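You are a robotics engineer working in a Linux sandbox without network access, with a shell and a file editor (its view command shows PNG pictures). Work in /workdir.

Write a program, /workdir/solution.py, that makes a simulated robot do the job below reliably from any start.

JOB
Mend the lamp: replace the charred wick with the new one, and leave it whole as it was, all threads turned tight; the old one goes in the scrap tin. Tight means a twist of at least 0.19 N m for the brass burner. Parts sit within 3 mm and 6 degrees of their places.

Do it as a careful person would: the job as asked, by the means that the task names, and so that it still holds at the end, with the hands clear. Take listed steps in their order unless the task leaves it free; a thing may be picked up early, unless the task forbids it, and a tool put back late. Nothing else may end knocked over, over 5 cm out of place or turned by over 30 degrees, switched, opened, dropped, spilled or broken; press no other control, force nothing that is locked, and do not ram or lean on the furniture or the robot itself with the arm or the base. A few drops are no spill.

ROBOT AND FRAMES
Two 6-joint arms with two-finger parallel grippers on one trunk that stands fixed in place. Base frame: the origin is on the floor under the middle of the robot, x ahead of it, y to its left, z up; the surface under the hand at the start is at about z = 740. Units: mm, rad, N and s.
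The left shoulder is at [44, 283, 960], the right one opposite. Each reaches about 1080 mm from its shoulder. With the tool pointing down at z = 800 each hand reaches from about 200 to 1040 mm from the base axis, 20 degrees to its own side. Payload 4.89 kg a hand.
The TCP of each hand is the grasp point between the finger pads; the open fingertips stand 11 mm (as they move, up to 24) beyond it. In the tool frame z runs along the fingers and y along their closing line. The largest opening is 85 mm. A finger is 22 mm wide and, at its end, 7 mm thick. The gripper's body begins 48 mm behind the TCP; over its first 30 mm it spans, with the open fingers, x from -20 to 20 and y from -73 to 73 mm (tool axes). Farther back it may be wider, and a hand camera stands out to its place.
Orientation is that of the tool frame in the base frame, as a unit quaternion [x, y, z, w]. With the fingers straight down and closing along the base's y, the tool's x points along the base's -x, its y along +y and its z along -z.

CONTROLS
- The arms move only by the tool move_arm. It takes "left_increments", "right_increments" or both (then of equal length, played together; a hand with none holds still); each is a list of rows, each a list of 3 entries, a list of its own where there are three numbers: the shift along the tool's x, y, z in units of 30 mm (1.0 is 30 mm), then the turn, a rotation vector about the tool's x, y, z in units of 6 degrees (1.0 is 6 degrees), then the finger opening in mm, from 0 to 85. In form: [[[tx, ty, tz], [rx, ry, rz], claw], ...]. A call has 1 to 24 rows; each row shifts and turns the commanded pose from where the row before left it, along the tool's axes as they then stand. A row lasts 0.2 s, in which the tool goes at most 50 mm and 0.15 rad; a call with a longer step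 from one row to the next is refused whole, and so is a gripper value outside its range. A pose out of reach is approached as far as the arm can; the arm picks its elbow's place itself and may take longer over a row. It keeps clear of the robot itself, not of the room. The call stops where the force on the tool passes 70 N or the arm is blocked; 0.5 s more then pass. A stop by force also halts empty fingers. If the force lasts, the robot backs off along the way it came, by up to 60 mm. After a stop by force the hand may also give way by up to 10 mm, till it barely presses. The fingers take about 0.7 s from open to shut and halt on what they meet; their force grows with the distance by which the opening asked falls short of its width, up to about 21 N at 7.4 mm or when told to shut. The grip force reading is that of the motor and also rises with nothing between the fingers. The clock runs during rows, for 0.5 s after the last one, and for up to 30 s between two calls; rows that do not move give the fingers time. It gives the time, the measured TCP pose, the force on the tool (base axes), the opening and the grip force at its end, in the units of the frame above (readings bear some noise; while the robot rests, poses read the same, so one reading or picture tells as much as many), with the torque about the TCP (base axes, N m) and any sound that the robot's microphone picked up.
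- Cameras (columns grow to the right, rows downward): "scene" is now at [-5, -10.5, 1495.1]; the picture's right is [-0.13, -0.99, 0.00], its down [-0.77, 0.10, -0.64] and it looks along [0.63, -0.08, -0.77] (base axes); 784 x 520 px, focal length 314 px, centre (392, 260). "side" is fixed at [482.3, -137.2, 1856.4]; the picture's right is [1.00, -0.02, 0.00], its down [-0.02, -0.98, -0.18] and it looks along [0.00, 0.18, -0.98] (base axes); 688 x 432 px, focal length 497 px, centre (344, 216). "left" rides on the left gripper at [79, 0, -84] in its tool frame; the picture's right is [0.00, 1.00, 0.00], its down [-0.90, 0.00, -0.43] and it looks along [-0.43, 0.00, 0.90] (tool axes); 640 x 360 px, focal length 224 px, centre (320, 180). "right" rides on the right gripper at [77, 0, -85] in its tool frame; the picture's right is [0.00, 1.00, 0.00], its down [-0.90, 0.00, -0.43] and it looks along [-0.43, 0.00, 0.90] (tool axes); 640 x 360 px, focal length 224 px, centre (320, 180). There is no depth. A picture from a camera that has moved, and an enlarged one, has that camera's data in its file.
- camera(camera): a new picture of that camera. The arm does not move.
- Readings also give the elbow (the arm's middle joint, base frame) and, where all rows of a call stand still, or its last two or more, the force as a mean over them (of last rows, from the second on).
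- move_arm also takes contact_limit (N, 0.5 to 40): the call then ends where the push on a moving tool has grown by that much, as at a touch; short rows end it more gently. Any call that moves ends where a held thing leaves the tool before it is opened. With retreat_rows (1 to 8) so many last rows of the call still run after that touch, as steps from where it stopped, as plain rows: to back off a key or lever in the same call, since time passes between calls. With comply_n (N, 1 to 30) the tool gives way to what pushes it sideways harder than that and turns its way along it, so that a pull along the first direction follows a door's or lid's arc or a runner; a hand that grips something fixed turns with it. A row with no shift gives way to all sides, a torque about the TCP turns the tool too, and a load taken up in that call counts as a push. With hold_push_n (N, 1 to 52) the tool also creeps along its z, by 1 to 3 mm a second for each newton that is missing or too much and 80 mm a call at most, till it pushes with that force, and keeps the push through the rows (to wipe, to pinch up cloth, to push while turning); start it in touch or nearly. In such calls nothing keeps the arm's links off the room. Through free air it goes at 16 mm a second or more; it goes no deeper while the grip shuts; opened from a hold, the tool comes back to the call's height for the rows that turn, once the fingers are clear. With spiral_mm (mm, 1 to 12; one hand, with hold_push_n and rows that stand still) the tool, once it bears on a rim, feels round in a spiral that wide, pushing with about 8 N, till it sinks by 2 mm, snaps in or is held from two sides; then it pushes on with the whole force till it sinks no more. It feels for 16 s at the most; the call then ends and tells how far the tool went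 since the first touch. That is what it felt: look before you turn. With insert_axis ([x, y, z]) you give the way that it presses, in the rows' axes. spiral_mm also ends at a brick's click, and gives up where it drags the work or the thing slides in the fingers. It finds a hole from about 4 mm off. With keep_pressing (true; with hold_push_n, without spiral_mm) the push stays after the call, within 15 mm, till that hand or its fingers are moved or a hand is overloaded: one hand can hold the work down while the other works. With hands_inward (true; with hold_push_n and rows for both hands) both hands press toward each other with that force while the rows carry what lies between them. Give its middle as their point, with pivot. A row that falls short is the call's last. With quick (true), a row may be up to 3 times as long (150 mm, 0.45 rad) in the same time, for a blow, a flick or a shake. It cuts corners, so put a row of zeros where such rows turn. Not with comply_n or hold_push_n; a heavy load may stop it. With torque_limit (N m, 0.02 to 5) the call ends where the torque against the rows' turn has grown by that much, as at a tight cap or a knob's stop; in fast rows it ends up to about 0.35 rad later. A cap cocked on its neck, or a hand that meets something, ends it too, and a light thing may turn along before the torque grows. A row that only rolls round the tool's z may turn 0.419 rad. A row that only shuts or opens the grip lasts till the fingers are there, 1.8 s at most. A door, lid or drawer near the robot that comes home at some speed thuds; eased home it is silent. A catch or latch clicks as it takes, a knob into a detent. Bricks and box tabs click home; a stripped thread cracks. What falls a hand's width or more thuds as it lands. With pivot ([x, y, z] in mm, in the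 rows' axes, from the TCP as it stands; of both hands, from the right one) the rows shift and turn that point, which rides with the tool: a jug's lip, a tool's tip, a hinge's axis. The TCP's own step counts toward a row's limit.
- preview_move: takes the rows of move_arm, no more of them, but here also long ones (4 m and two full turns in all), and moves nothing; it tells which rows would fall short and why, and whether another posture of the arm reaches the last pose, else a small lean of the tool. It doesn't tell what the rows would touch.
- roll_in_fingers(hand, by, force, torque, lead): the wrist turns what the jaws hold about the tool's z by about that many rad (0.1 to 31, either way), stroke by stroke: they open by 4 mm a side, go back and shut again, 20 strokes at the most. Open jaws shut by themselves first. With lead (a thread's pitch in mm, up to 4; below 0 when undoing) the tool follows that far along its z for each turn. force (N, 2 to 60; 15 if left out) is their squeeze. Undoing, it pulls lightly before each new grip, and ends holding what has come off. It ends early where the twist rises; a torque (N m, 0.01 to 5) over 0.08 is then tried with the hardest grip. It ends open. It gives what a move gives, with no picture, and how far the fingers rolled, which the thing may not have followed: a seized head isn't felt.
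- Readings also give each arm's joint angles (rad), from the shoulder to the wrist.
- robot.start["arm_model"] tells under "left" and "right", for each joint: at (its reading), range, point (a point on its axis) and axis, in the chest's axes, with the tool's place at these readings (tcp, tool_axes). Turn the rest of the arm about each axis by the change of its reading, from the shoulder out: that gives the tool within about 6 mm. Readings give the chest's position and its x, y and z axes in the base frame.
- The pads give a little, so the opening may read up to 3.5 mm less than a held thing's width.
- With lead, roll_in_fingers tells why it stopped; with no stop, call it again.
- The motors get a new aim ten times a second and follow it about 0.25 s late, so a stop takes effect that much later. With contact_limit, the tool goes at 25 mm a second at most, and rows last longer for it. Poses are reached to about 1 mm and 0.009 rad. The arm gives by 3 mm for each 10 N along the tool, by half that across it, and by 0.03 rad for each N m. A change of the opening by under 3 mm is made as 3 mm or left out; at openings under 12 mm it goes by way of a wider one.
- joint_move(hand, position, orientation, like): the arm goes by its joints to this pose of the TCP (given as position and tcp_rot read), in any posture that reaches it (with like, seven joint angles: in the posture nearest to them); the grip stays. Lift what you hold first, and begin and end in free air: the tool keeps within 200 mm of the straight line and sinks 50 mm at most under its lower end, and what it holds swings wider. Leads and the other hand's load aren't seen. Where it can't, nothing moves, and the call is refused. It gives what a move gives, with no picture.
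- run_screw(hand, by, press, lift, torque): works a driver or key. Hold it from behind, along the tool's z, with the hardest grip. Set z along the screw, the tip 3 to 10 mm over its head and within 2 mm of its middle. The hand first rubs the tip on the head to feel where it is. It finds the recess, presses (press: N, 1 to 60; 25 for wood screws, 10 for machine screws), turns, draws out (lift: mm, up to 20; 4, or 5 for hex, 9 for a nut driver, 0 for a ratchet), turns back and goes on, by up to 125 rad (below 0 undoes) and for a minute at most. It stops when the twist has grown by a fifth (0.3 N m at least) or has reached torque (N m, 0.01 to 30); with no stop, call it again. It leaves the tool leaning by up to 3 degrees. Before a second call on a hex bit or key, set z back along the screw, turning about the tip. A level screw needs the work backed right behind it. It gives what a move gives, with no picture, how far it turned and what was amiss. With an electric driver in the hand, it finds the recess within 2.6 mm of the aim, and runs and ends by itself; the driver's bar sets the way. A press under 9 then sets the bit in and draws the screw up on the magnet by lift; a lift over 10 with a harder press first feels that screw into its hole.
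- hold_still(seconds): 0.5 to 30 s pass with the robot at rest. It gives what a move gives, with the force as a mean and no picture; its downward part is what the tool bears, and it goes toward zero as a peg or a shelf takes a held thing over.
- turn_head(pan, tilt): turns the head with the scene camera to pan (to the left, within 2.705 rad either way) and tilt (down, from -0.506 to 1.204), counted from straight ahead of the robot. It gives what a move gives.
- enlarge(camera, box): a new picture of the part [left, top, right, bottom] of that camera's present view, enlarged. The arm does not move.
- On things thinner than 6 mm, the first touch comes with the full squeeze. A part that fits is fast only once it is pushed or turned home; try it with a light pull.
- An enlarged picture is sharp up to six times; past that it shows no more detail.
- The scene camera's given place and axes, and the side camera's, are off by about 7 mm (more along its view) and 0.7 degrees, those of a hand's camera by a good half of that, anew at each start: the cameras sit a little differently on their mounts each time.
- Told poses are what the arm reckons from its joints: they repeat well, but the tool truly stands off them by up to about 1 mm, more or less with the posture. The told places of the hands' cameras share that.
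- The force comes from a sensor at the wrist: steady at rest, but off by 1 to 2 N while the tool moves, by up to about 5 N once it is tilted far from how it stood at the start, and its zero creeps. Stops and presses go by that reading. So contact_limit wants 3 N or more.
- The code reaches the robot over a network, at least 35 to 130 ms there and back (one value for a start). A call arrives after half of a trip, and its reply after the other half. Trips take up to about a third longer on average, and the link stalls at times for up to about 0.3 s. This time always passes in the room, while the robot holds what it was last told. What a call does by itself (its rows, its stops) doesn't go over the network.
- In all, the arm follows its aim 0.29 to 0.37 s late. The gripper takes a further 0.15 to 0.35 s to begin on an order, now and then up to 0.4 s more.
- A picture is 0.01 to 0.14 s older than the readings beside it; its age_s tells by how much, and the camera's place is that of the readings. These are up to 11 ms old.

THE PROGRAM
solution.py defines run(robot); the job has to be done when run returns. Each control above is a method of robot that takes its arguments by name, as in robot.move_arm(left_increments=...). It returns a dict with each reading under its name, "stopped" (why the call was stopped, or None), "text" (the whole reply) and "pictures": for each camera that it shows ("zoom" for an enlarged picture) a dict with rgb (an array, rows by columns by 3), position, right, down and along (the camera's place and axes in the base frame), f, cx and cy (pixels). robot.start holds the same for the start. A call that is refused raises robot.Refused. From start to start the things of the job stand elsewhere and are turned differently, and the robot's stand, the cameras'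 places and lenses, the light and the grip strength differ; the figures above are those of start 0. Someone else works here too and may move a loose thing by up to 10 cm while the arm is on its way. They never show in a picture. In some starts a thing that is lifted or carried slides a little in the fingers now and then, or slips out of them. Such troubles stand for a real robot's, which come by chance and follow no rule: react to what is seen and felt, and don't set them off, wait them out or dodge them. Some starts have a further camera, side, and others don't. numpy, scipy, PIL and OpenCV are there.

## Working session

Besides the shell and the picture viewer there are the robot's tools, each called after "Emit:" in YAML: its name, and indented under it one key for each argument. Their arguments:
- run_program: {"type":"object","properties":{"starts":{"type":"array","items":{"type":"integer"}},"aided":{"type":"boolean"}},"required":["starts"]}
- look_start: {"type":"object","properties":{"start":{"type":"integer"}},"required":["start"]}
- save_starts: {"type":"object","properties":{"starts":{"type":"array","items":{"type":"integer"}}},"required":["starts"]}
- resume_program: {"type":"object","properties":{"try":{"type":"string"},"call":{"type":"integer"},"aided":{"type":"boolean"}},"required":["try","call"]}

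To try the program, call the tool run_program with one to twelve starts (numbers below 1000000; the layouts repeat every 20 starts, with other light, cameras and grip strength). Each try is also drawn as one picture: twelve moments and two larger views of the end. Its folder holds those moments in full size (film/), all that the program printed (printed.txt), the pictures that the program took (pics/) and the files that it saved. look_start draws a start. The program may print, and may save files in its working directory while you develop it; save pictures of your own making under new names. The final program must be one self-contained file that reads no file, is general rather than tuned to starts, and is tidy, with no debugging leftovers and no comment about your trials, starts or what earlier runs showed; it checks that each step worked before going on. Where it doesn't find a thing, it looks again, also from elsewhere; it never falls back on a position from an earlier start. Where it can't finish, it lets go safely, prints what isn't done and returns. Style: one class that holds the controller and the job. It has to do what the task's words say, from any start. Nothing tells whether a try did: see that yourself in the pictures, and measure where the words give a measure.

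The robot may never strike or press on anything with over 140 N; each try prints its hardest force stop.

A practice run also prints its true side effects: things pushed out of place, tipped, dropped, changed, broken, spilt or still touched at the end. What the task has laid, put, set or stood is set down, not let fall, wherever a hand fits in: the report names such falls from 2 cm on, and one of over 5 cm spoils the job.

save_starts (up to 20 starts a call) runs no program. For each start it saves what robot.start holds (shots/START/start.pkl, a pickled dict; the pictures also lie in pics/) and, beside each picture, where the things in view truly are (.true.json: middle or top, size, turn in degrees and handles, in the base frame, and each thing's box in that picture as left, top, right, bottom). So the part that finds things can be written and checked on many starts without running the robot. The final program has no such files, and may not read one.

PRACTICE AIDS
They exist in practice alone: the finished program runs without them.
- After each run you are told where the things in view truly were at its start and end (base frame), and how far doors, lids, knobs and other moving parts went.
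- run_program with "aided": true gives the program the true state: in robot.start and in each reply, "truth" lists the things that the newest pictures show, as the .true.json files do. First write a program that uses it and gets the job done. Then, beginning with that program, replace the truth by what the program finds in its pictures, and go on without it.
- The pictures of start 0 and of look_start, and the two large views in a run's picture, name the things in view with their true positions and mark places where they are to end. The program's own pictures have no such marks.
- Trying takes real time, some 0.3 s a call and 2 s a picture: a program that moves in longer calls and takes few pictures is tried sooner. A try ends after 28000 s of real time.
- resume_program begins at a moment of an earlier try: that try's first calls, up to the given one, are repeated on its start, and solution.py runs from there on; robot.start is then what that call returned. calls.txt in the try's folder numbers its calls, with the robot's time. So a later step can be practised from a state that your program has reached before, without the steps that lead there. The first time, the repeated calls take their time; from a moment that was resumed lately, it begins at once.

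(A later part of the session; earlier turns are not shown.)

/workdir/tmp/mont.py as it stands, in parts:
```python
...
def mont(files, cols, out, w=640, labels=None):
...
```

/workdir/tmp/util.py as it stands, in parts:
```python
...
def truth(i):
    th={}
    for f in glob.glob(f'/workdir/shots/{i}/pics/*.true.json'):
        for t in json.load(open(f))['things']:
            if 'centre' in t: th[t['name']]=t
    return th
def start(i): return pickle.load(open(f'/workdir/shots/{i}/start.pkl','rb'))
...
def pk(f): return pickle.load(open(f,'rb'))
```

View /workdir/tmp/a.png

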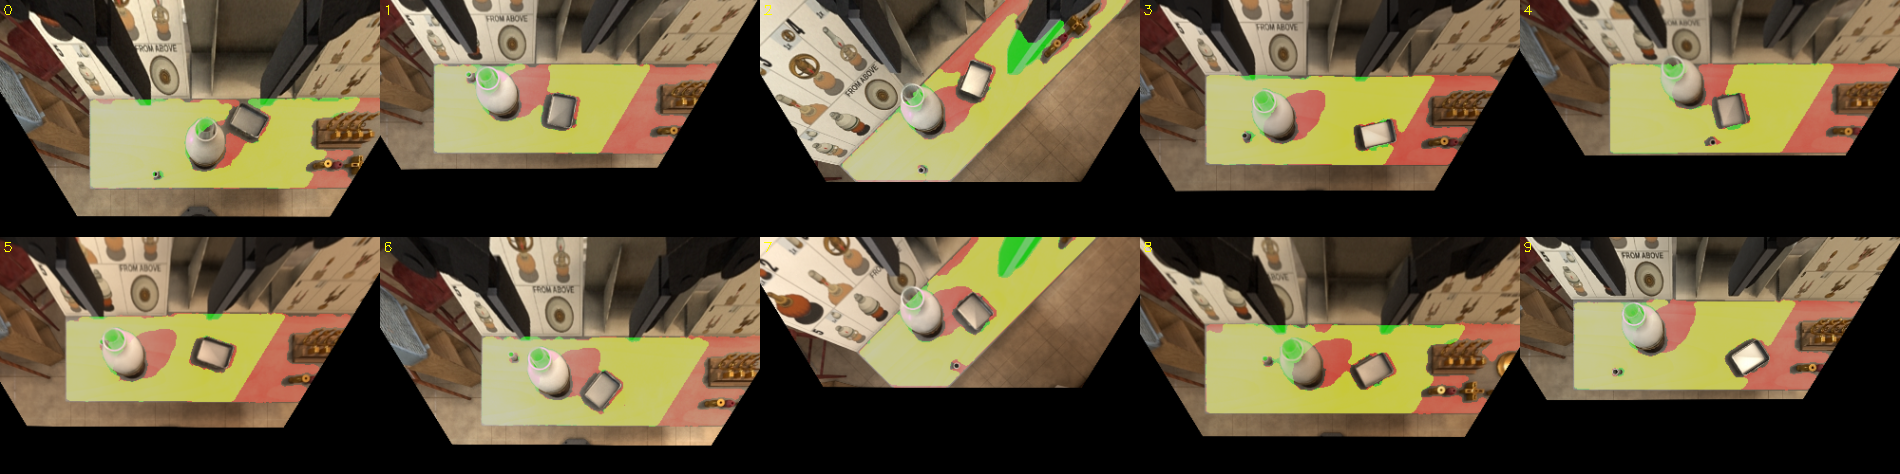

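```bash
cd /workdir; ls; ls tmp runs; cat tmp/vis.py
```

```text
pics
runs
shots
solution.py
start0
tmp
runs:
002_start11
003_start6
004_start6
005_start6
006_start6
007_start6
008_start6
009_start6
010_start1
011_start20
011_start21
011_start22
011_start23
011_start24
011_start25
011_start26
011_start27
011_start28
011_start29
012_start6

tmp:
a.png
b.png
base.py
m6.npy
mont.py
pr.sh
t1.py
t2.py
t3.py
t4.py
util.py
vis.py
import numpy as np, cv2
from types import SimpleNamespace as Record
from scipy.spatial.transform import Rotation
from scipy.optimize import least_squares
UP=np.array([0.,0.,1.])
def unit(v):
    return v / np.maximum(np.linalg.norm(v, axis=-1, keepdims=True), 1e-9)
def make_view(picture, mount=np.zeros(6)):
    told = np.column_stack([picture[k] for k in ("right", "down", "along")]).astype(float)
    view = Record(image=np.sqrt(picture["rgb"].astype(np.float32) / 255), f=picture["f"],
                  centre=np.array([picture["cx"], picture["cy"]]) - 0.5,
                  told_axes=Rotation.from_matrix(told).as_matrix(), told_position=np.array(picture["position"], float), fields={})
    remount(view, mount)
    return view
def remount(view, mount):
    view.position = view.told_position + view.told_axes @ mount[:3]
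    view.axes = view.told_axes @ Rotation.from_rotvec(mount[3:]).as_matrix()
def project(view, points):
    local = (points - view.position) @ view.axes
    depth = np.maximum(local[..., 2:], 1.0)
    return view.centre + view.f * local[..., :2] / depth
def sample(image, pixels, border=cv2.BORDER_CONSTANT):
    flat = pixels.reshape(-1, 2).astype(np.float32)
    padded = np.zeros((-(-len(flat) // 1024) * 1024, 2), np.float32)
    padded[:len(flat)] = flat
    values = cv2.remap(image, padded.reshape(-1, 1024, 2), None, cv2.INTER_LINEAR, borderMode=border)
    return values.reshape(len(padded), -1)[:len(flat)].reshape(*pixels.shape[:-1], -1)
def in_frame(view, pixels, margin=2):
    height, width = view.image.shape[:2]
    return ((pixels > margin) & (pixels < [width - 1 - margin, height - 1 - margin])).all(-1)
def edge_field(view, blur):
    key = round(2 * np.log2(max(blur, 0.5)))
    if key not in view.fields:
        blur = 2 ** (key / 2)
        fine = float(np.clip(blur / 2, 0.7, 2.0))
        smooth = cv2.GaussianBlur(view.image, (0, 0), fine)
        gx, gy = (cv2.Sobel(smooth, cv2.CV_32F, *d) * fine / 8 for d in ((1, 0), (0, 1)))
        xx, yy, xy = (gx * gx).sum(-1), (gy * gy).sum(-1), (gx * gy).sum(-1)
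        field = np.dstack([xx - yy, 2 * xy]) / (xx + yy + 0.012 ** 2)[..., None]
        view.fields[key] = cv2.GaussianBlur(field, (0, 0), blur)
    return view.fields[key]
def outline(shape, base, axis, eye, count):
    """points, tangents, visibility; base, axis (N,3)"""
    offset = eye - base
    height = (offset * axis).sum(-1)[:, None]
    aside = offset - height * axis
    distance = np.linalg.norm(aside, axis=-1)[:, None] + 1e-6
    e1 = unit(aside + [1e-6, 0, 0]); e2 = np.cross(axis, e1)
    radius, level, angle, slope, seen = [], [], [], [], []
    ones = np.ones((len(base), 1))
    for r, z, arc in shape.rings:
        n = max(4, int(count * arc / 180))
        a = np.radians(arc) * ((np.arange(n) + 0.5) * 2 / n - 1)
        radius.append(np.full(n, r)); level.append(np.full(n, z)); angle.append(ones * a)
        slope.append(np.tile([0., 0., 1.], (n, 1))); seen.append(ones * np.ones(n) > 0)
    for (r0, z0), (r1, z1) in shape.sides:
        n = max(2, int(count * np.hypot(r1 - r0, z1 - z0) / (4 * shape.radius)))
        t = (np.arange(n) + 0.5) / n
        r, z = r0 + t * (r1 - r0), z0 + t * (z1 - z0)
        cosine = (r - (z - height) * (r1 - r0) / (z1 - z0)) / distance
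        for sign in (1, -1):
            radius.append(r); level.append(z); angle.append(sign * np.arccos(np.clip(cosine, -1, 1)))
            slope.append(np.tile([r1 - r0, z1 - z0, 0.], (n, 1))); seen.append(np.abs(cosine) < 0.95)
    radius, level, slope = (np.concatenate(x) for x in (radius, level, slope))
    angle, seen = np.hstack(angle)[..., None], np.hstack(seen)
    e1, e2, axis = e1[:, None], e2[:, None], axis[:, None]
    outward = np.cos(angle) * e1 + np.sin(angle) * e2
    around = np.cos(angle) * e2 - np.sin(angle) * e1
    points = base[:, None] + radius[:, None] * outward + level[:, None] * axis
    slope = unit(slope)
    return points, slope[:, :1] * outward + slope[:, 1:2] * axis + slope[:, 2:] * around, seen
def agreement(view, points, tangents, seen, tolerance):
    pixels = project(view, points)
    t = unit(project(view, points + 0.1 * tangents) - pixels)
    depth = np.median(np.linalg.norm(points[::max(1,len(points)//50), 0] - view.position, axis=-1))
    field = sample(edge_field(view, tolerance * view.f / depth), pixels)
    match = -(field[..., 0] * (t[..., 0] ** 2 - t[..., 1] ** 2) + field[..., 1] * 2 * t[..., 0] * t[..., 1])
    return (match * seen).sum(-1) / np.maximum(seen.sum(-1), 1)
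def score(shape, views, base, axis, tolerance, count=24):
    axis = np.broadcast_to(axis, base.shape); total = np.zeros(len(base))
    for view in views:
        for k in range(0, len(base), 3000):
            part = slice(k, k + 3000)
            total[part] += agreement(view, *outline(shape, base[part], axis[part], view.position, count), tolerance)
    return total / len(views)
def grid(centre, half, step):
    ticks = np.arange(-int(half / step), int(half / step) + 1) * step
    x, y = np.meshgrid(ticks, ticks)
    return centre + np.column_stack([x.ravel(), y.ravel(), 0 * x.ravel()])
def find_edges(view, points, tangents, reach):
    """nearest strong edge across each model point; returns pixel, normal, ok"""
    pixels = project(view, points)
    t = unit(project(view, points + 0.1 * tangents) - pixels)
    normal = t[:, ::-1] * [1, -1]
    span = max(2.0, reach * view.f / np.median(np.linalg.norm(points - view.position, axis=-1)))
    steps = np.arange(-np.ceil(span) - 3, np.ceil(span) + 3.1, 0.5)
    lines = pixels[:, None] + steps[:, None] * normal[:, None]
    strip = np.mean([sample(view.image, lines + k * t[:, None], cv2.BORDER_REPLICATE) for k in (-2, -1, 0, 1, 2)], 0)
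    from scipy.ndimage import gaussian_filter1d
    slope = np.linalg.norm(gaussian_filter1d(strip, 2.0, axis=1, order=1, mode='nearest'), axis=-1) * 2
    peak = (slope[:, 1:-1] >= slope[:, :-2]) & (slope[:, 1:-1] > slope[:, 2:]) & (np.abs(steps[1:-1]) <= span)
    merit = peak * np.minimum(slope[:, 1:-1], 0.05) * np.exp(-(steps[1:-1] / span) ** 2)
    k = merit.argmax(1) + 1; rows = np.arange(len(k))
    a, b, c = slope[rows, k - 1], slope[rows, k], slope[rows, k + 1]
    shift = steps[k] + 0.25 * (a - c) / np.minimum(a - 2 * b + c, -1e-9)
    ok = (merit.max(1) > 0) & (b > 0.007) & in_frame(view, pixels, span)
    return pixels + np.where(ok, shift, 0)[:, None] * normal, normal, ok
def misfit(shape, view, base, axis, edges, count):
    points = outline(shape, base[None], axis[None], view.position, count)[0][0]
    pixels, normal, ok = edges
    scale = np.linalg.norm(points - view.position, axis=-1) / view.f
    return (((project(view, points) - pixels) * normal).sum(-1) * scale)[ok]
def match_edges(shape, view, base, axis, reach, count):
    points, tangents, seen = (x[0] for x in outline(shape, base[None], axis[None], view.position, count))
    pixels, normal, ok = find_edges(view, points, tangents, reach)
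    return pixels, normal, ok & seen
def draw(view, shape, base, axis=UP, count=72):
    im = (view.image[:, :, ::-1] * 255).astype(np.uint8).copy()
    p, t, s = outline(shape, np.array(base,float)[None], np.array(axis,float)[None], view.position, count)
    for u in project(view, p[0][s[0]]): cv2.circle(im, tuple(int(x) for x in np.round(np.clip(u,-1e4,1e4)*16)), 10, (0, 0, 255), -1, cv2.LINE_AA, 4)
    return im
def posed(shape, base, axis, change):
    """poses after shifts (mm) and tilts (rad) about the part's top"""
    side = unit(np.cross(axis, [1., 0, 0] if abs(axis[0]) < 0.9 else [0, 1., 0])); front = np.cross(side, axis)
    new_axis = unit(axis + change[:, 3:4] * front + change[:, 4:5] * side)
    return base + change[:, :3] + shape.height * (axis - new_axis), new_axis
def search(shape, views, base, axis, spread, fine=0.3):
    spread = np.array(spread, float)
    lever = np.array([1, 1, 1] + [max(shape.height, shape.radius) / 2] * 2)
    rng = np.random.default_rng(0); extent = spread * lever
    step = fine
    while np.prod(np.maximum(extent / step, 1)) > 4000: step *= 1.2
    changes = np.vstack([np.zeros(5), rng.uniform(-1, 1, (int(np.prod(np.maximum(extent / step, 1))) + 200, 5)) * spread])
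    while True:
        values = score(shape, views, *posed(shape, base, axis, changes), step)
        best = changes[np.argsort(-values)[:24]]
        if step <= fine * 0.7: break
        jitter = rng.normal(size=(24, 24, 5)) * np.minimum(step * 0.7 / lever, spread / 2)
        jitter[:, 0] = 0
        changes = np.clip((best[:, None] + jitter).reshape(-1, 5), -spread, spread)
        step *= 0.75
    b, a = posed(shape, base, axis, best[:1])
    return b[0], a[0], values.max()
def shape_of(height, radius, rings, profile=()):
    return Record(height=height, radius=radius, rings=rings, sides=list(zip(profile[:-1], profile[1:])))
TABLE_Z=740.
SHADE=shape_of(105,60,[(28.03,105,180),(24.88,105,180)],[(60,2),(60,25),(54,53),(39,73),(27.5,82)])
LAMP=shape_of(221,60,[(28,203,180),(17.8,221,120),(64.2,104,90),(56,2,60)],[(60,104),(60,123),(54,151),(39,171),(27.5,180)])
WICK=shape_of(30,12.6,[(12.25,30,180),(9.5,30,180),(12.6,10,70),(12.6,0,70)],[(12.4,0),(12.3,30)])
def tin_score(views, centres, yaws, tolerance):
    t=np.linspace(-0.8,0.8,7); one=np.ones(7)
    rim=np.vstack([np.c_[64*t,49*one],np.c_[64*t,-49*one],np.c_[64*one,49*t],np.c_[-64*one,49*t]])
    along=np.repeat([[1.,0],[0,1.]],14,0)
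    out=[]
    for yaw in yaws:
        turn=Rotation.from_euler('z',yaw).as_matrix()[:,:2]
        points=centres[:,None]+rim@turn.T+22*UP
        out.append(np.max([agreement(v,points,along@turn.T,np.ones(points.shape[:2],bool),tolerance) for v in views],0))
    return np.array(out)
CELL=4.
XS,YS=np.meshgrid(np.arange(200,1200,CELL),np.arange(-800,800,CELL),indexing='ij')
CELLS=np.dstack([XS,YS,np.full_like(XS,TABLE_Z)])
def disc(r): 
    n=int(round(r/CELL)); return cv2.getStructuringElement(cv2.MORPH_ELLIPSE,(2*n+1,2*n+1))
def bare_table(view, near):
    pixels=project(view,CELLS)
    top=sample(cv2.GaussianBlur(view.image,(0,0),0.8),pixels,cv2.BORDER_REPLICATE)
    light=2*np.log(cv2.GaussianBlur(top,(0,0),1.0)+0.05)
    steep=lambda a:np.hypot(cv2.Sobel(a,cv2.CV_32F,1,0),cv2.Sobel(a,cv2.CV_32F,0,1))/8
    smooth=(steep(light.mean(-1))<0.04)&(steep(light[...,0]-light[...,2])<0.02)&in_frame(view,pixels)
    core=cv2.erode(smooth.astype(np.uint8),disc(8))
    count,labels=cv2.connectedComponents(core,connectivity=4)
    distance=np.linalg.norm(CELLS[...,:2]-near[:2],axis=-1)
    votes=np.bincount(labels[(distance>60)&(distance<100)],minlength=count); votes[0]=0
    sizes=np.bincount(labels.ravel())*CELL**2
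    keep=(votes>=0.3*votes.max())&(votes>0)&(sizes>150**2)
    return cv2.dilate(keep[labels].astype(np.uint8),disc(12))>0
```

```bash
cd /workdir; cat tmp/base.py tmp/util.py tmp/t2.py tmp/t3.py tmp/t4.py tmp/pr.sh tmp/mont.py; cat solution.py
```

```text
import numpy as np, cv2, os, pickle
from scipy.spatial.transform import Rotation as Rot
def down(yaw=0.0, pitch=0.0):
    """tool pointing down; yaw about base z; pitch tilts about the tool's y"""
    return Rot.from_euler('z', yaw).as_matrix() @ np.diag([-1.,1.,-1.]) @ Rot.from_euler('y', pitch).as_matrix()
class B:
    def __init__(s, robot):
        s.r=robot; s.last=robot.start; s.claw={'left':85.,'right':85.}; s.n=0
    def pose(s,h):
        return np.array(s.last[h+'_position'],float), Rot.from_quat(s.last[h+'_tcp_rot']).as_matrix()
    def note(s,res,tag=''):
        if 'left_position' in res: s.last=res
        return res
    def show(s,h,tag=''):
        l=s.last
        print(tag,'t',l['time'],h,l[h+'_position'],l[h+'_tcp_rot'],'F',l[h+'_ft_force'],'T',l[h+'_ft_torque'],'w',l[h+'_gripper_width'],'g',l[h+'_grip_force'],'stop',l['stopped'])
    def rows(s,h,p,R,step=40.,ang=0.13,claw=None):
        p0,R0=s.pose(h)
        if R is None: R=R0
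        rv=Rot.from_matrix(R0.T@R).as_rotvec(); d=np.array(p,float)-p0
        n=max(1,int(np.ceil(max(np.linalg.norm(d)/step,np.linalg.norm(rv)/ang))))
        out=[];Rc=R0
        for i in range(n):
            out.append([list(Rc.T@d/n/30),list(np.degrees(rv/n)/6),s.claw[h] if claw is None else claw])
            Rc=Rc@Rot.from_rotvec(rv/n).as_matrix()
        return out
    def go(s,h,p,R=None,step=40.,ang=0.13,claw=None,**kw):
        if claw is not None: s.claw[h]=claw
        rows=s.rows(h,p,R,step,ang)
        for i in range(0,len(rows),24):
            res=s.note(s.r.move_arm(**{h+'_increments':rows[i:i+24]},**kw))
            if res['stopped']: break
        return res
    def grip(s,h,w):
        s.claw[h]=w
        return s.note(s.r.move_arm(**{h+'_increments':[[[0,0,0],[0,0,0],w]]}))
    def save(s,pic,name):
        cv2.imwrite(name+'.png',pic['rgb'][:,:,::-1])
        pickle.dump(pic,open(name+'.pkl','wb'))
    def cam(s,c,name):
        res=s.r.camera(camera=c); pic=res['pictures'][c]; s.save(pic,name); return pic
    def zoom(s,c,box,name):
        res=s.r.enlarge(camera=c,box=[int(b) for b in box]); pic=res['pictures']['zoom']; s.save(pic,name); return pic
def proj(pic,P):
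    d=np.asarray(P,float)-pic['position']; z=d@pic['along']
    return np.stack([pic['cx']+pic['f']*(d@pic['right'])/z, pic['cy']+pic['f']*(d@pic['down'])/z],-1)
def zoomat(b,c,P,half,name):
    pic=b.r.camera(camera=c)['pictures'][c]
    u,v=proj(pic,P); r=half*pic['f']/((np.array(P)-pic['position'])@pic['along'])
    H,W=pic['rgb'].shape[:2]
    return b.zoom(c,[max(0,u-r),max(0,v-r),min(W,u+r),min(H,v+r)],name)
def tr(b,names=('font','burner','wick','shade','chimney')):
    for t in b.r.camera(camera='scene').get('truth',[]):
        if 'centre' in t and any(n in t['name'] for n in names): print('    T',t['name'],t['centre'],t['size'],t['yaw'],t['tilt'],t['foot_top_z'])
import sys; sys.path.insert(0,'/workdir/tmp')
import numpy as np, cv2, pickle, json, glob
from mont import mont
def proj(pic,P):
    d=np.asarray(P,float)-pic['position']; z=d@pic['along']
    return np.stack([pic['cx']+pic['f']*(d@pic['right'])/z, pic['cy']+pic['f']*(d@pic['down'])/z],-1)
def ortho(pic,z=740,x0=250,x1=1100,y0=-600,y1=700,res=2.5):
    X,Y=np.meshgrid(np.arange(x1,x0,-res),np.arange(y1,y0,-res),indexing='ij')
    P=np.stack([X,Y,np.full_like(X,z)],-1); uv=proj(pic,P).astype(np.float32)
    uv[((P-pic['position'])@pic['along'])<=0]=-10
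    return cv2.remap(np.ascontiguousarray(pic['rgb'][:,:,::-1]),uv[...,0]-.5,uv[...,1]-.5,cv2.INTER_LINEAR)
def truth(i):
    th={}
    for f in glob.glob(f'/workdir/shots/{i}/pics/*.true.json'):
        for t in json.load(open(f))['things']:
            if 'centre' in t: th[t['name']]=t
    return th
def start(i): return pickle.load(open(f'/workdir/shots/{i}/start.pkl','rb'))
def loadpic(png):
    p=json.load(open(png[:-4]+'.json')); p={k:(np.array(v) if isinstance(v,list) else v) for k,v in p.items()}
    p['rgb']=np.ascontiguousarray(cv2.imread(png)[:,:,::-1]); return p
def elev(pic,c,z0,z1,r,res=0.15):
    """picture mapped on the vertical plane through c that faces the camera, with a mm grid"""
    d=np.array([c[0],c[1],0])-pic['position']*[1,1,0]; d/=np.linalg.norm(d); u=np.array([d[1],-d[0],0])
    Z,U=np.meshgrid(np.arange(z1,z0,-res),np.arange(-r,r,res),indexing='ij')
    P=np.array([c[0],c[1],0])+U[...,None]*u+Z[...,None]*np.array([0,0,1.])
    uv=proj(pic,P).astype(np.float32)
    im=cv2.remap(np.ascontiguousarray(pic['rgb'][:,:,::-1]),uv[...,0]-.5,uv[...,1]-.5,cv2.INTER_CUBIC)
    im=(255*(im/255.)**0.7).astype(np.uint8); ov=im.copy()
    for z in range(int(np.ceil(z0/10))*10,int(z1),10):
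        y=int((z1-z)/res); cv2.line(ov,(0,y),(im.shape[1],y),(0,255,0),1); cv2.putText(im,str(z),(0,y),0,0.45,(0,0,255))
    for x in range(-int(r/10)*10,int(r),10):
        y=int((x+r)/res); cv2.line(ov,(y,0),(y,im.shape[0]),(0,255,0),1); cv2.putText(im,str(x),(y,12),0,0.45,(0,0,255))
    return cv2.addWeighted(im,0.75,ov,0.25,0)
def pk(f): return pickle.load(open(f,'rb'))
from util import *
from vis import *
def calib(pics,T):
    views=[make_view(p) for p in pics]
    x=np.r_[np.zeros(6),T]
    S=Record(rings=[(28.03,105,180),(24.88,105,180)],sides=[],radius=28.,height=105)
    R=[search(S,[v],T,UP,[14,14,10,0,0]) for v in views]; bases=[r[0] for r in R]
    for it,reach in enumerate((0.8,0.6)):
        E=[match_edges(S,v,b,UP,reach,72) for v,b in zip(views,bases)]
        def res(x):
            for v in views: remount(v,x[:6])
            return np.concatenate([misfit(S,v,x[6:9],UP,e,72)/0.15 for v,e in zip(views,E)]+[x[:3]/3,x[3:6]/0.007,[(x[8]-838)/0.05]])
        x=least_squares(res,x,loss='soft_l1',x_scale=[1,1,1,.003,.003,.003,1,1,1]).x; res(x); bases=[x[6:9]]*5
    print(x[:3].round(1),np.degrees(x[3:6]).round(2),(x[6:9]-T).round(1),[round(float(r[2]),2) for r in R],[(round(float(np.std(misfit(S,v,x[6:9],UP,e,72))),2),int(e[2].sum())) for v,e in zip(views,E)])
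    return x
if __name__=='__main__':
  for i in range(20,30):
    D=pk(f'../runs/011_start{i}/data.pkl'); T=np.array(D['truth']['oil lamp font']['centre'][:2]+[838.])
    calib([D['C%d'%k] for k in range(5)],T)
from util import *
from vis import *
import time
for i in range(20):
    s=start(i); T=np.array(truth(i)['oil lamp font']['centre'][:2])
    t=time.time()
    views=[make_view(p) for k,p in s['pictures'].items() if k!='side']
    g=grid(np.array([680,0,740.]),450,8)
    S=np.array([score(LAMP,[v],g,UP,5,16) for v in views]); tot=S.sum(0); k=tot.argmax()
    far=np.linalg.norm(g[:,:2]-T,axis=1)>60
    print(i,(g[k,:2]-T),S[:,k].round(2),round(tot[k],2),round(tot[far].max(),2),round(time.time()-t,1))
from t2 import *
ims=[]
for i in range(20,30):
    D=pk(f'../runs/011_start{i}/data.pkl'); T=np.array(D['truth']['oil lamp font']['centre'][:2]+[838.])
    x=calib([D['C%d'%k] for k in range(5)],T)
    views=[make_view(D[k],x[:6]) for k in 'AB']
    F=[bare_table(v,T) for v in views]; free=F[0]|F[1]
    hull=cv2.convexHull(np.argwhere(free)[:,::-1].astype(np.int32)); top=cv2.fillConvexPoly(np.zeros(free.shape,np.uint8),hull,1)>0
    P=CELLS[free][:,:2]; A=np.radians(np.arange(-89,90,.5)); N=np.c_[np.cos(A),np.sin(A)]; Hp=CELLS[hull[:,0,1],hull[:,0,0],:2]; w=np.ptp(Hp@N.T,axis=0)
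    g=CELLS[top]; W=np.array(D['truth']['wick']['centre'][:2]); TT=np.array(D['truth']['scrap tin']['centre'][:2])
    S=np.array([score(WICK,[v],g,UP,2,12) for v in views]); m=S.max(0); k=m.argmax(); far=np.linalg.norm(g[:,:2]-W,axis=1)>25
    mm=S.mean(0)
    g2=CELLS[::2,::2][top[::2,::2]]; yaws=np.radians(np.arange(0,180,10)); S2=tin_score(views,g2,yaws,4); a,b=np.unravel_index(S2.argmax(),S2.shape); far2=np.linalg.norm(g2[:,:2]-TT,axis=1)>40
    print('   ',i,'wall',np.degrees(A[w.argmin()]),w.min().round(),(Hp@N[w.argmin()]).max().round(),'wick',g[k,:2]-W,S[:,k].round(2),m[far].max().round(2),mm[far].max().round(2),'tin',g2[b,:2]-TT,(a*10-D['truth']['scrap tin']['yaw'])%180,S2.max().round(2),S2[:,far2].max().round(2))
    im=(sample(views[1].image,project(views[1],CELLS))[...,::-1]**2*255).astype(np.uint8); im[F[0],1]=200; im[F[1],2]=200
    ims.append(np.ascontiguousarray(im[::-1,::-1]))
mont(ims,5,'a.png',380)
#!/bin/bash
d=$(ls -d /workdir/runs/* | tail -1); [ -n "$1" ] && d=$(ls -d /workdir/runs/$1*)
cut -c1-220 $d/printed.txt | grep -v "^right_\|^chest\|elbow\|joint" | sed 's/\[112.0, 112.0, 115.0\]//; s/\[131.0, 131.0, 49.0\]//; s/\[26.0, 26.0, 30.0\]//;s/oil lamp //; s/brass //; s/\.0\([],]\)/\1/g; s/stop None//' | awk '/^    T/{printf " |%s",substr($0,6);next}{printf "\n%s",$0}'
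import sys, cv2, numpy as np
def mont(files, cols, out, w=640, labels=None):
    ims=[]
    for k,f in enumerate(files):
        im=cv2.imread(f) if isinstance(f,str) else f
        h=int(im.shape[0]*w/im.shape[1]); im=cv2.resize(im,(w,h),interpolation=cv2.INTER_AREA if w<im.shape[1] else cv2.INTER_CUBIC)
        cv2.putText(im,(labels[k] if labels else (f if isinstance(f,str) else str(k)))[-40:],(3,14),cv2.FONT_HERSHEY_SIMPLEX,0.45,(0,255,255),1)
        ims.append(im)
    H=max(i.shape[0] for i in ims)
    ims=[np.pad(i,((0,H-i.shape[0]),(0,0),(0,0))) for i in ims]
    while len(ims)%cols: ims.append(np.zeros_like(ims[0]))
    cv2.imwrite(out,np.vstack([np.hstack(ims[i:i+cols]) for i in range(0,len(ims),cols)]))
if __name__=='__main__':
    mont(sys.argv[4:],int(sys.argv[2]),sys.argv[1],int(sys.argv[3]))
import numpy as np, cv2, os, pickle
from scipy.spatial.transform import Rotation as Rot
def down(yaw=0.0, pitch=0.0):
    """tool pointing down; yaw about base z; pitch tilts about the tool's y"""
    return Rot.from_euler('z', yaw).as_matrix() @ np.diag([-1.,1.,-1.]) @ Rot.from_euler('y', pitch).as_matrix()
class B:
    def __init__(s, robot):
        s.r=robot; s.last=robot.start; s.claw={'left':85.,'right':85.}; s.n=0
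    def pose(s,h):
        return np.array(s.last[h+'_position'],float), Rot.from_quat(s.last[h+'_tcp_rot']).as_matrix()
    def note(s,res,tag=''):
        if 'left_position' in res: s.last=res
        return res
    def show(s,h,tag=''):
        l=s.last
        print(tag,'t',l['time'],h,l[h+'_position'],l[h+'_tcp_rot'],'F',l[h+'_ft_force'],'T',l[h+'_ft_torque'],'w',l[h+'_gripper_width'],'g',l[h+'_grip_force'],'stop',l['stopped'])
    def rows(s,h,p,R,step=40.,ang=0.13,claw=None):
        p0,R0=s.pose(h)
        if R is None: R=R0
        rv=Rot.from_matrix(R0.T@R).as_rotvec(); d=np.array(p,float)-p0
        n=max(1,int(np.ceil(max(np.linalg.norm(d)/step,np.linalg.norm(rv)/ang))))
        out=[];Rc=R0
        for i in range(n):
            out.append([list(Rc.T@d/n/30),list(np.degrees(rv/n)/6),s.claw[h] if claw is None else claw])
            Rc=Rc@Rot.from_rotvec(rv/n).as_matrix()
        return out
    def go(s,h,p,R=None,step=40.,ang=0.13,claw=None,**kw):
        if claw is not None: s.claw[h]=claw
        rows=s.rows(h,p,R,step,ang)
        for i in range(0,len(rows),24):
            res=s.note(s.r.move_arm(**{h+'_increments':rows[i:i+24]},**kw))
            if res['stopped']: break
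        return res
    def grip(s,h,w):
        s.claw[h]=w
        return s.note(s.r.move_arm(**{h+'_increments':[[[0,0,0],[0,0,0],w]]}))
    def save(s,pic,name):
        cv2.imwrite(name+'.png',pic['rgb'][:,:,::-1])
        pickle.dump(pic,open(name+'.pkl','wb'))
    def cam(s,c,name):
        res=s.r.camera(camera=c); pic=res['pictures'][c]; s.save(pic,name); return pic
    def zoom(s,c,box,name):
        res=s.r.enlarge(camera=c,box=[int(b) for b in box]); pic=res['pictures']['zoom']; s.save(pic,name); return pic
def proj(pic,P):
    d=np.asarray(P,float)-pic['position']; z=d@pic['along']
    return np.stack([pic['cx']+pic['f']*(d@pic['right'])/z, pic['cy']+pic['f']*(d@pic['down'])/z],-1)
def zoomat(b,c,P,half,name):
    pic=b.r.camera(camera=c)['pictures'][c]
    u,v=proj(pic,P); r=half*pic['f']/((np.array(P)-pic['position'])@pic['along'])
    H,W=pic['rgb'].shape[:2]
    return b.zoom(c,[max(0,u-r),max(0,v-r),min(W,u+r),min(H,v+r)],name)
def tr(b,names=('font','burner','wick','shade','chimney')):
    for t in b.r.camera(camera='scene').get('truth',[]):
        if 'centre' in t and any(n in t['name'] for n in names): print('    T',t['name'],t['centre'],t['size'],t['yaw'],t['tilt'],t['foot_top_z'])
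def run(robot):
    b=B(robot); h='left'; D={'start':robot.start['pictures']}; truth={}
    def note(res):
        for t in res.get('truth',[]):
            if 'centre' in t: truth[t['name']]=t
        return res
    note(robot.start)
    L=np.array(truth['oil lamp font']['centre'][:2])
    def cam(c,name):
        robot.hold_still(seconds=0.5); D[name]=note(robot.camera(camera=c))['pictures'][c]; return D[name]
    def zoom(P,half,name):
        robot.hold_still(seconds=0.5)
        p,R=b.pose(h); pic=dict(D['A']); pic['position']=p+R@[78,0,-84.5]; pic['right']=R[:,1]; pic['along']=R@[-.43,0,.903]; pic['down']=R@[-.903,0,-.43]
        u,v=proj(pic,P); r=half*pic['f']/((np.array(P)-pic['position'])@pic['along'])
        D[name]=note(robot.enlarge(camera=h,box=[int(x) for x in [max(0,u-r),max(0,v-r),min(640,u+r),min(360,v+r)]]))['pictures']['zoom']
    b.go('right',[520,-420,1140],down()); cam('right','R')
    b.go(h,[L[0]-60,L[1]+170,1130],down()); cam(h,'A'); cam('scene','S')
    b.go(h,[L[0]-70,max(L[1]-100,-60),1130],down()); cam(h,'B')
    for k,(yaw,z,dx,dy) in enumerate([(0,1030,0,0),(-1.4,1030,0,0),(1.4,1030,0,0),(0,1000,0,70),(0,1090,-60,0)]):
        b.go(h,[L[0]+dx,L[1]+dy,z],down(yaw)); zoom([*L,943],45,'C%d'%k)
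    D['truth']=truth
    pickle.dump(D,open('data.pkl','wb'))
    print({k:(t['centre'][:2],t['yaw']) for k,t in truth.items() if k in('wick','scrap tin','oil lamp font')})
```

View /workdir/start0/pics/000_scene.png

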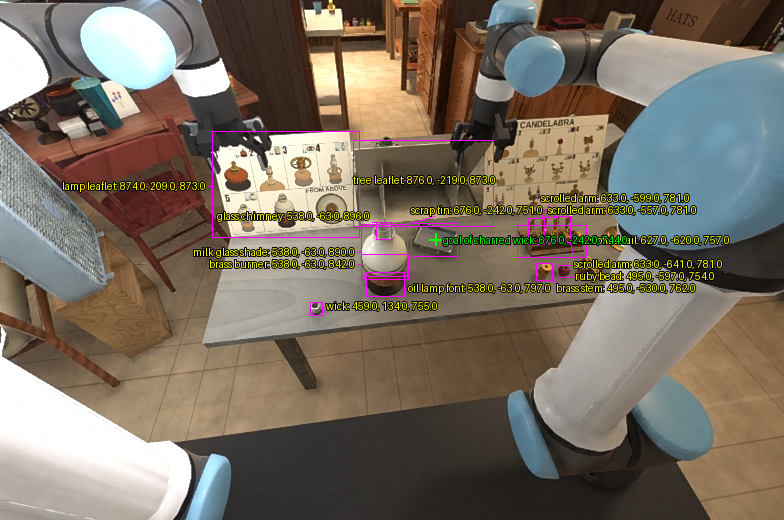

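```bash
cd /workdir/tmp; python -c "
from util import *
for i in range(20):
    t=truth(i)
    print(i,{k[:9]:(np.round(v['centre'][:2]).astype(int).tolist(),round(v['yaw'])) for k,v in t.items() if k in('wick','scrap tin','oil lamp font')}, np.round(start(i)['left_position']),np.round(start(i)['right_position']), list(start(i)['pictures']), 'head pan, tilt' in start(i))
print(start(0)['arm_model'])
print([ (k,v['centre'],v['size']) for k,v in truth(0).items()])
"; ls ../runs/007_start6 ../runs/008_start6 ../runs/003_start6; python -c "
from util import *
D=pk('../runs/011_start20/data.pkl')
mont([np.ascontiguousarray(D[k]['rgb'][:,:,::-1]) for k in ('A','B','R','S','C0','C3')],2,'a.png',640)"
```

```text
0 {'oil lamp ': ([538, -63], -9), 'wick': ([459, 134], -170), 'scrap tin': ([676, -242], -119)} [ 582.  223. 1126.] [ 632. -306. 1069.] ['scene', 'right', 'left', 'side'] True
1 {'oil lamp ': ([754, 270], -81), 'wick': ([866, 409], 35)} [ 532.  426. 1095.] [4.750e+02 1.000e+00 1.144e+03] ['scene', 'right', 'left', 'side'] False
2 {'oil lamp ': ([685, 79], -36), 'wick': ([484, 110], 130)} [ 554.  265. 1113.] [ 532. -177. 1153.] ['scene', 'right', 'left', 'side'] True
3 {'oil lamp ': ([659, 200], -103), 'wick': ([619, 341], -64), 'scrap tin': ([630, -193], -77)} [ 573.  520. 1090.] [ 550. -112. 1114.] ['scene', 'right', 'left', 'side'] False
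4 {'oil lamp ': ([804, 82], -45), 'wick': ([601, -14], -121), 'scrap tin': ([729, -89], 13)} [ 571.  254. 1147.] [ 524. -198. 1121.] ['scene', 'right', 'left', 'side'] True
5 {'oil lamp ': ([655, 243], -135), 'wick': ([739, 355], -106)} [ 527.  482. 1157.] [ 474.    2. 1153.] ['scene', 'right', 'left', 'side'] True
6 {'oil lamp ': ([576, 54], -112), 'wick': ([685, 230], -82), 'scrap tin': ([550, -133], -39)} [ 600.  387. 1154.] [ 527. -190. 1153.] ['scene', 'right', 'left', 'side'] False
7 {'oil lamp ': ([828, 86], -40), 'wick': ([656, -28], 109)} [ 505.  245. 1135.] [ 622. -289. 1094.] ['scene', 'right', 'left', 'side'] True
8 {'oil lamp ': ([617, 83], -78), 'wick': ([671, 252], -3), 'scrap tin': ([632, -183], -61)} [ 629.  338. 1095.] [ 548. -119. 1078.] ['scene', 'right', 'left', 'side'] True
9 {'oil lamp ': ([764, 244], -69), 'wick': ([628, 380], 3), 'scrap tin': ([686, -160], -57)} [ 572.  457. 1137.] [ 559.  -33. 1084.] ['scene', 'right', 'left', 'side'] True
10 {'oil lamp ': ([715, 189], -70), 'wick': ([689, 61], -179), 'scrap tin': ([753, -177], -81)} [ 496.  262. 1085.] [ 548. -118. 1130.] ['scene', 'right', 'left', 'side'] True
11 {'oil lamp ': ([644, 59], -127), 'wick': ([651, 282], -124), 'scrap tin': ([626, -322], -102)} [ 540.  255. 1073.] [ 526. -193. 1087.] ['scene', 'right', 'left', 'side'] False
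12 {'oil lamp ': ([752, 157], -105), 'wick': ([670, 278], 105), 'scrap tin': ([752, -188], -66)} [ 527.  400. 1154.] [ 534. -170. 1106.] ['scene', 'right', 'left', 'side'] True
13 {'oil lamp ': ([718, 61], -77), 'wick': ([779, -126], -150), 'scrap tin': ([816, -299], -77)} [ 509.  235. 1162.] [ 532. -175. 1061.] ['scene', 'right', 'left', 'side'] False
14 {'oil lamp ': ([625, 197], -90), 'wick': ([718, 273], 143)} [ 564.  471. 1101.] [ 474.  -34. 1111.] ['scene', 'right', 'left', 'side'] False
15 {'oil lamp ': ([761, 141], -74), 'wick': ([642, 265], -102), 'scrap tin': ([679, -197], -116)} [ 593.  426. 1080.] [ 535. -165. 1061.] ['scene', 'right', 'left', 'side'] True
16 {'oil lamp ': ([765, -78], -39), 'wick': ([708, 194], -130), 'scrap tin': ([711, -249], -85)} [ 580.  207. 1137.] [ 666. -355. 1061.] ['scene', 'right', 'left', 'side'] True
17 {'oil lamp ': ([797, 239], -79), 'wick': ([720, 344], -41), 'scrap tin': ([807, -150], -102)} [ 584.  459. 1115.] [ 556.  -69. 1085.] ['scene', 'right', 'left', 'side'] True
18 {'oil lamp ': ([575, 106], -14), 'wick': ([390, 113], 31), 'scrap tin': ([759, -154], -6)} [ 555.  340. 1076.] [ 586. -197. 1083.] ['scene', 'right', 'left', 'side'] False
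19 {'oil lamp ': ([705, -60], -107), 'wick': ([624, 234], -95), 'scrap tin': ([657, -275], -84)} [ 528.  191. 1076.] [ 648. -391. 1070.] ['scene', 'right', 'left', 'side'] True
{'left': {'at': [0.11816, 0.11676, 0.0, 1.49051, 1.6071, 1.5708, 0.11851], 'range': [[-2.96706, 2.96706], [-1.65806, 1.95477], [0.0, 0.0], [0.03491, 2.86234], [-1.15192, 4.76475], [-2.96706, 2.96706], [-3.05433, 3.05433]], 'point': [[60.0, 420.0, 0.0], [43.7, 283.0, 0.0], [43.7, 283.0, 0.0], [108.3, 407.2, 422.1], [497.3, 361.0, 407.8], [482.4, 234.9, 407.8], [581.7, 223.1, 307.8]], 'axis': [[0.0, 0.0, -1.0], [0.1179, 0.993, 0.0], [0.0, 0.0, 0.0], [0.1179, 0.993, 0.0], [-0.1179, -0.993, 0.0], [0.993, -0.1179, -0.0001], [0.0001, 0.0, 1.0]], 'slides': [False, False, False, False, False, False, False], 'tcp': [581.6, 223.1, 165.7], 'tool_axes': [[-1.0, -0.0004, 0.0001], [-0.0004, 1.0, 0.0], [-0.0001, 0.0, -1.0]]}, 'right': {'at': [-0.03543, 0.19146, 0.0, 1.54985, 1.74097, 1.57097, -0.03543], 'range': [[-2.96706, 2.96706], [-1.65806, 1.95477], [0.0, 0.0], [0.03491, 2.86234], [-1.15192, 4.76475], [-2.96706, 2.96706], [-3.05433, 3.05433]], 'point': [[60.0, -420.0, 0.0], [64.9, -282.1, 0.0], [64.9, -282.1, 0.0], [141.1, -415.9, 417.2], [527.2, -429.6, 350.7], [531.7, -302.7, 350.7], [631.6, -306.2, 250.7]], 'axis': [[0.0, 0.0, 1.0], [0.0355, 0.9994, 0.0], [0.0, 0.0, 0.0], [0.0355, 0.9994, 0.0], [-0.0355, -0.9994, 0.0], [-0.9994, 0.0355, 0.0003], [-0.0003, -0.0002, -1.0]], 'slides': [False, False, False, False, False, False, False], 'tcp': [631.5, -306.3, 108.6], 'tool_axes': [[-1.0, 0.0, 0.0003], [0.0, 1.0, -0.0002], [-0.0003, -0.0002, -1.0]]}}
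[('oil lamp font', [538.0, -63.0, 797.0], [112.0, 112.0, 115.0]), ('wick', [459.0, 134.0, 755.0], [26.0, 26.0, 30.0]), ('glass chimney', [538.0, -63.0, 896.0], [60.0, 60.0, 130.0]), ('milk glass shade', [538.0, -63.0, 890.0], [120.0, 120.0, 105.0]), ('brass burner', [538.0, -63.0, 842.0], [131.0, 131.0, 49.0]), ('scrap tin', [676.0, -242.0, 751.0], [130.0, 100.0, 22.0]), ('tree leaflet', [876.0, -219.0, 873.0], [420.0, 193.0, 265.0]), ('scrolled arm', [633.0, -641.0, 781.0], [85.0, 19.0, 61.0]), ('brass stem', [495.0, -530.0, 762.0], [30.0, 30.0, 45.0]), ('lamp leaflet', [874.0, 209.0, 873.0], [420.0, 193.0, 265.0]), ('slotted rail', [627.0, -620.0, 757.0], [176.0, 115.0, 34.0]), ('ruby bead', [495.0, -597.0, 754.0], [35.0, 35.0, 28.0])]
../runs/003_start6:
above.pkl
above.png
above2.pkl
above2.png
above2_z.pkl
above2_z.png
above3.pkl
above3.png
above3_z.pkl
above3_z.png
above_z.pkl
above_z.png
at.pkl
at.png
burner.pkl
burner.png
calls.txt
chim_held.pkl
chim_held.png
chim_up.pkl
chim_up.png
chimney.pkl
chimney.png
film
film.png
grip_shade.pkl
grip_shade.png
gripped.pkl
gripped.png
lamp.pkl
lamp.png
pics
printed.txt
shade_held.pkl
shade_held.png
shade_up.pkl
shade_up.png
solution.py

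../runs/007_start6:
burner_held.pkl
burner_held.png
burner_table.pkl
burner_table.png
calls.txt
film
film.png
old.pkl
old.png
old_at.pkl
old_at.png
old_held.pkl
old_held.png
old_s.pkl
old_s.png
old_z.pkl
old_z.png
pics
printed.txt
side_grip.pkl
side_grip.png
side_old.pkl
side_old.png
side_tube.pkl
side_tube.png
solution.py
tube_s.pkl
tube_s.png
tube_z.pkl
tube_z.png

../runs/008_start6:
calls.txt
film
film.png
new_held.pkl
new_held.png
new_on.pkl
new_on.png
new_over.pkl
new_over.png
new_z.pkl
new_z.png
pics
printed.txt
solution.py
tin.pkl
tin.png
```

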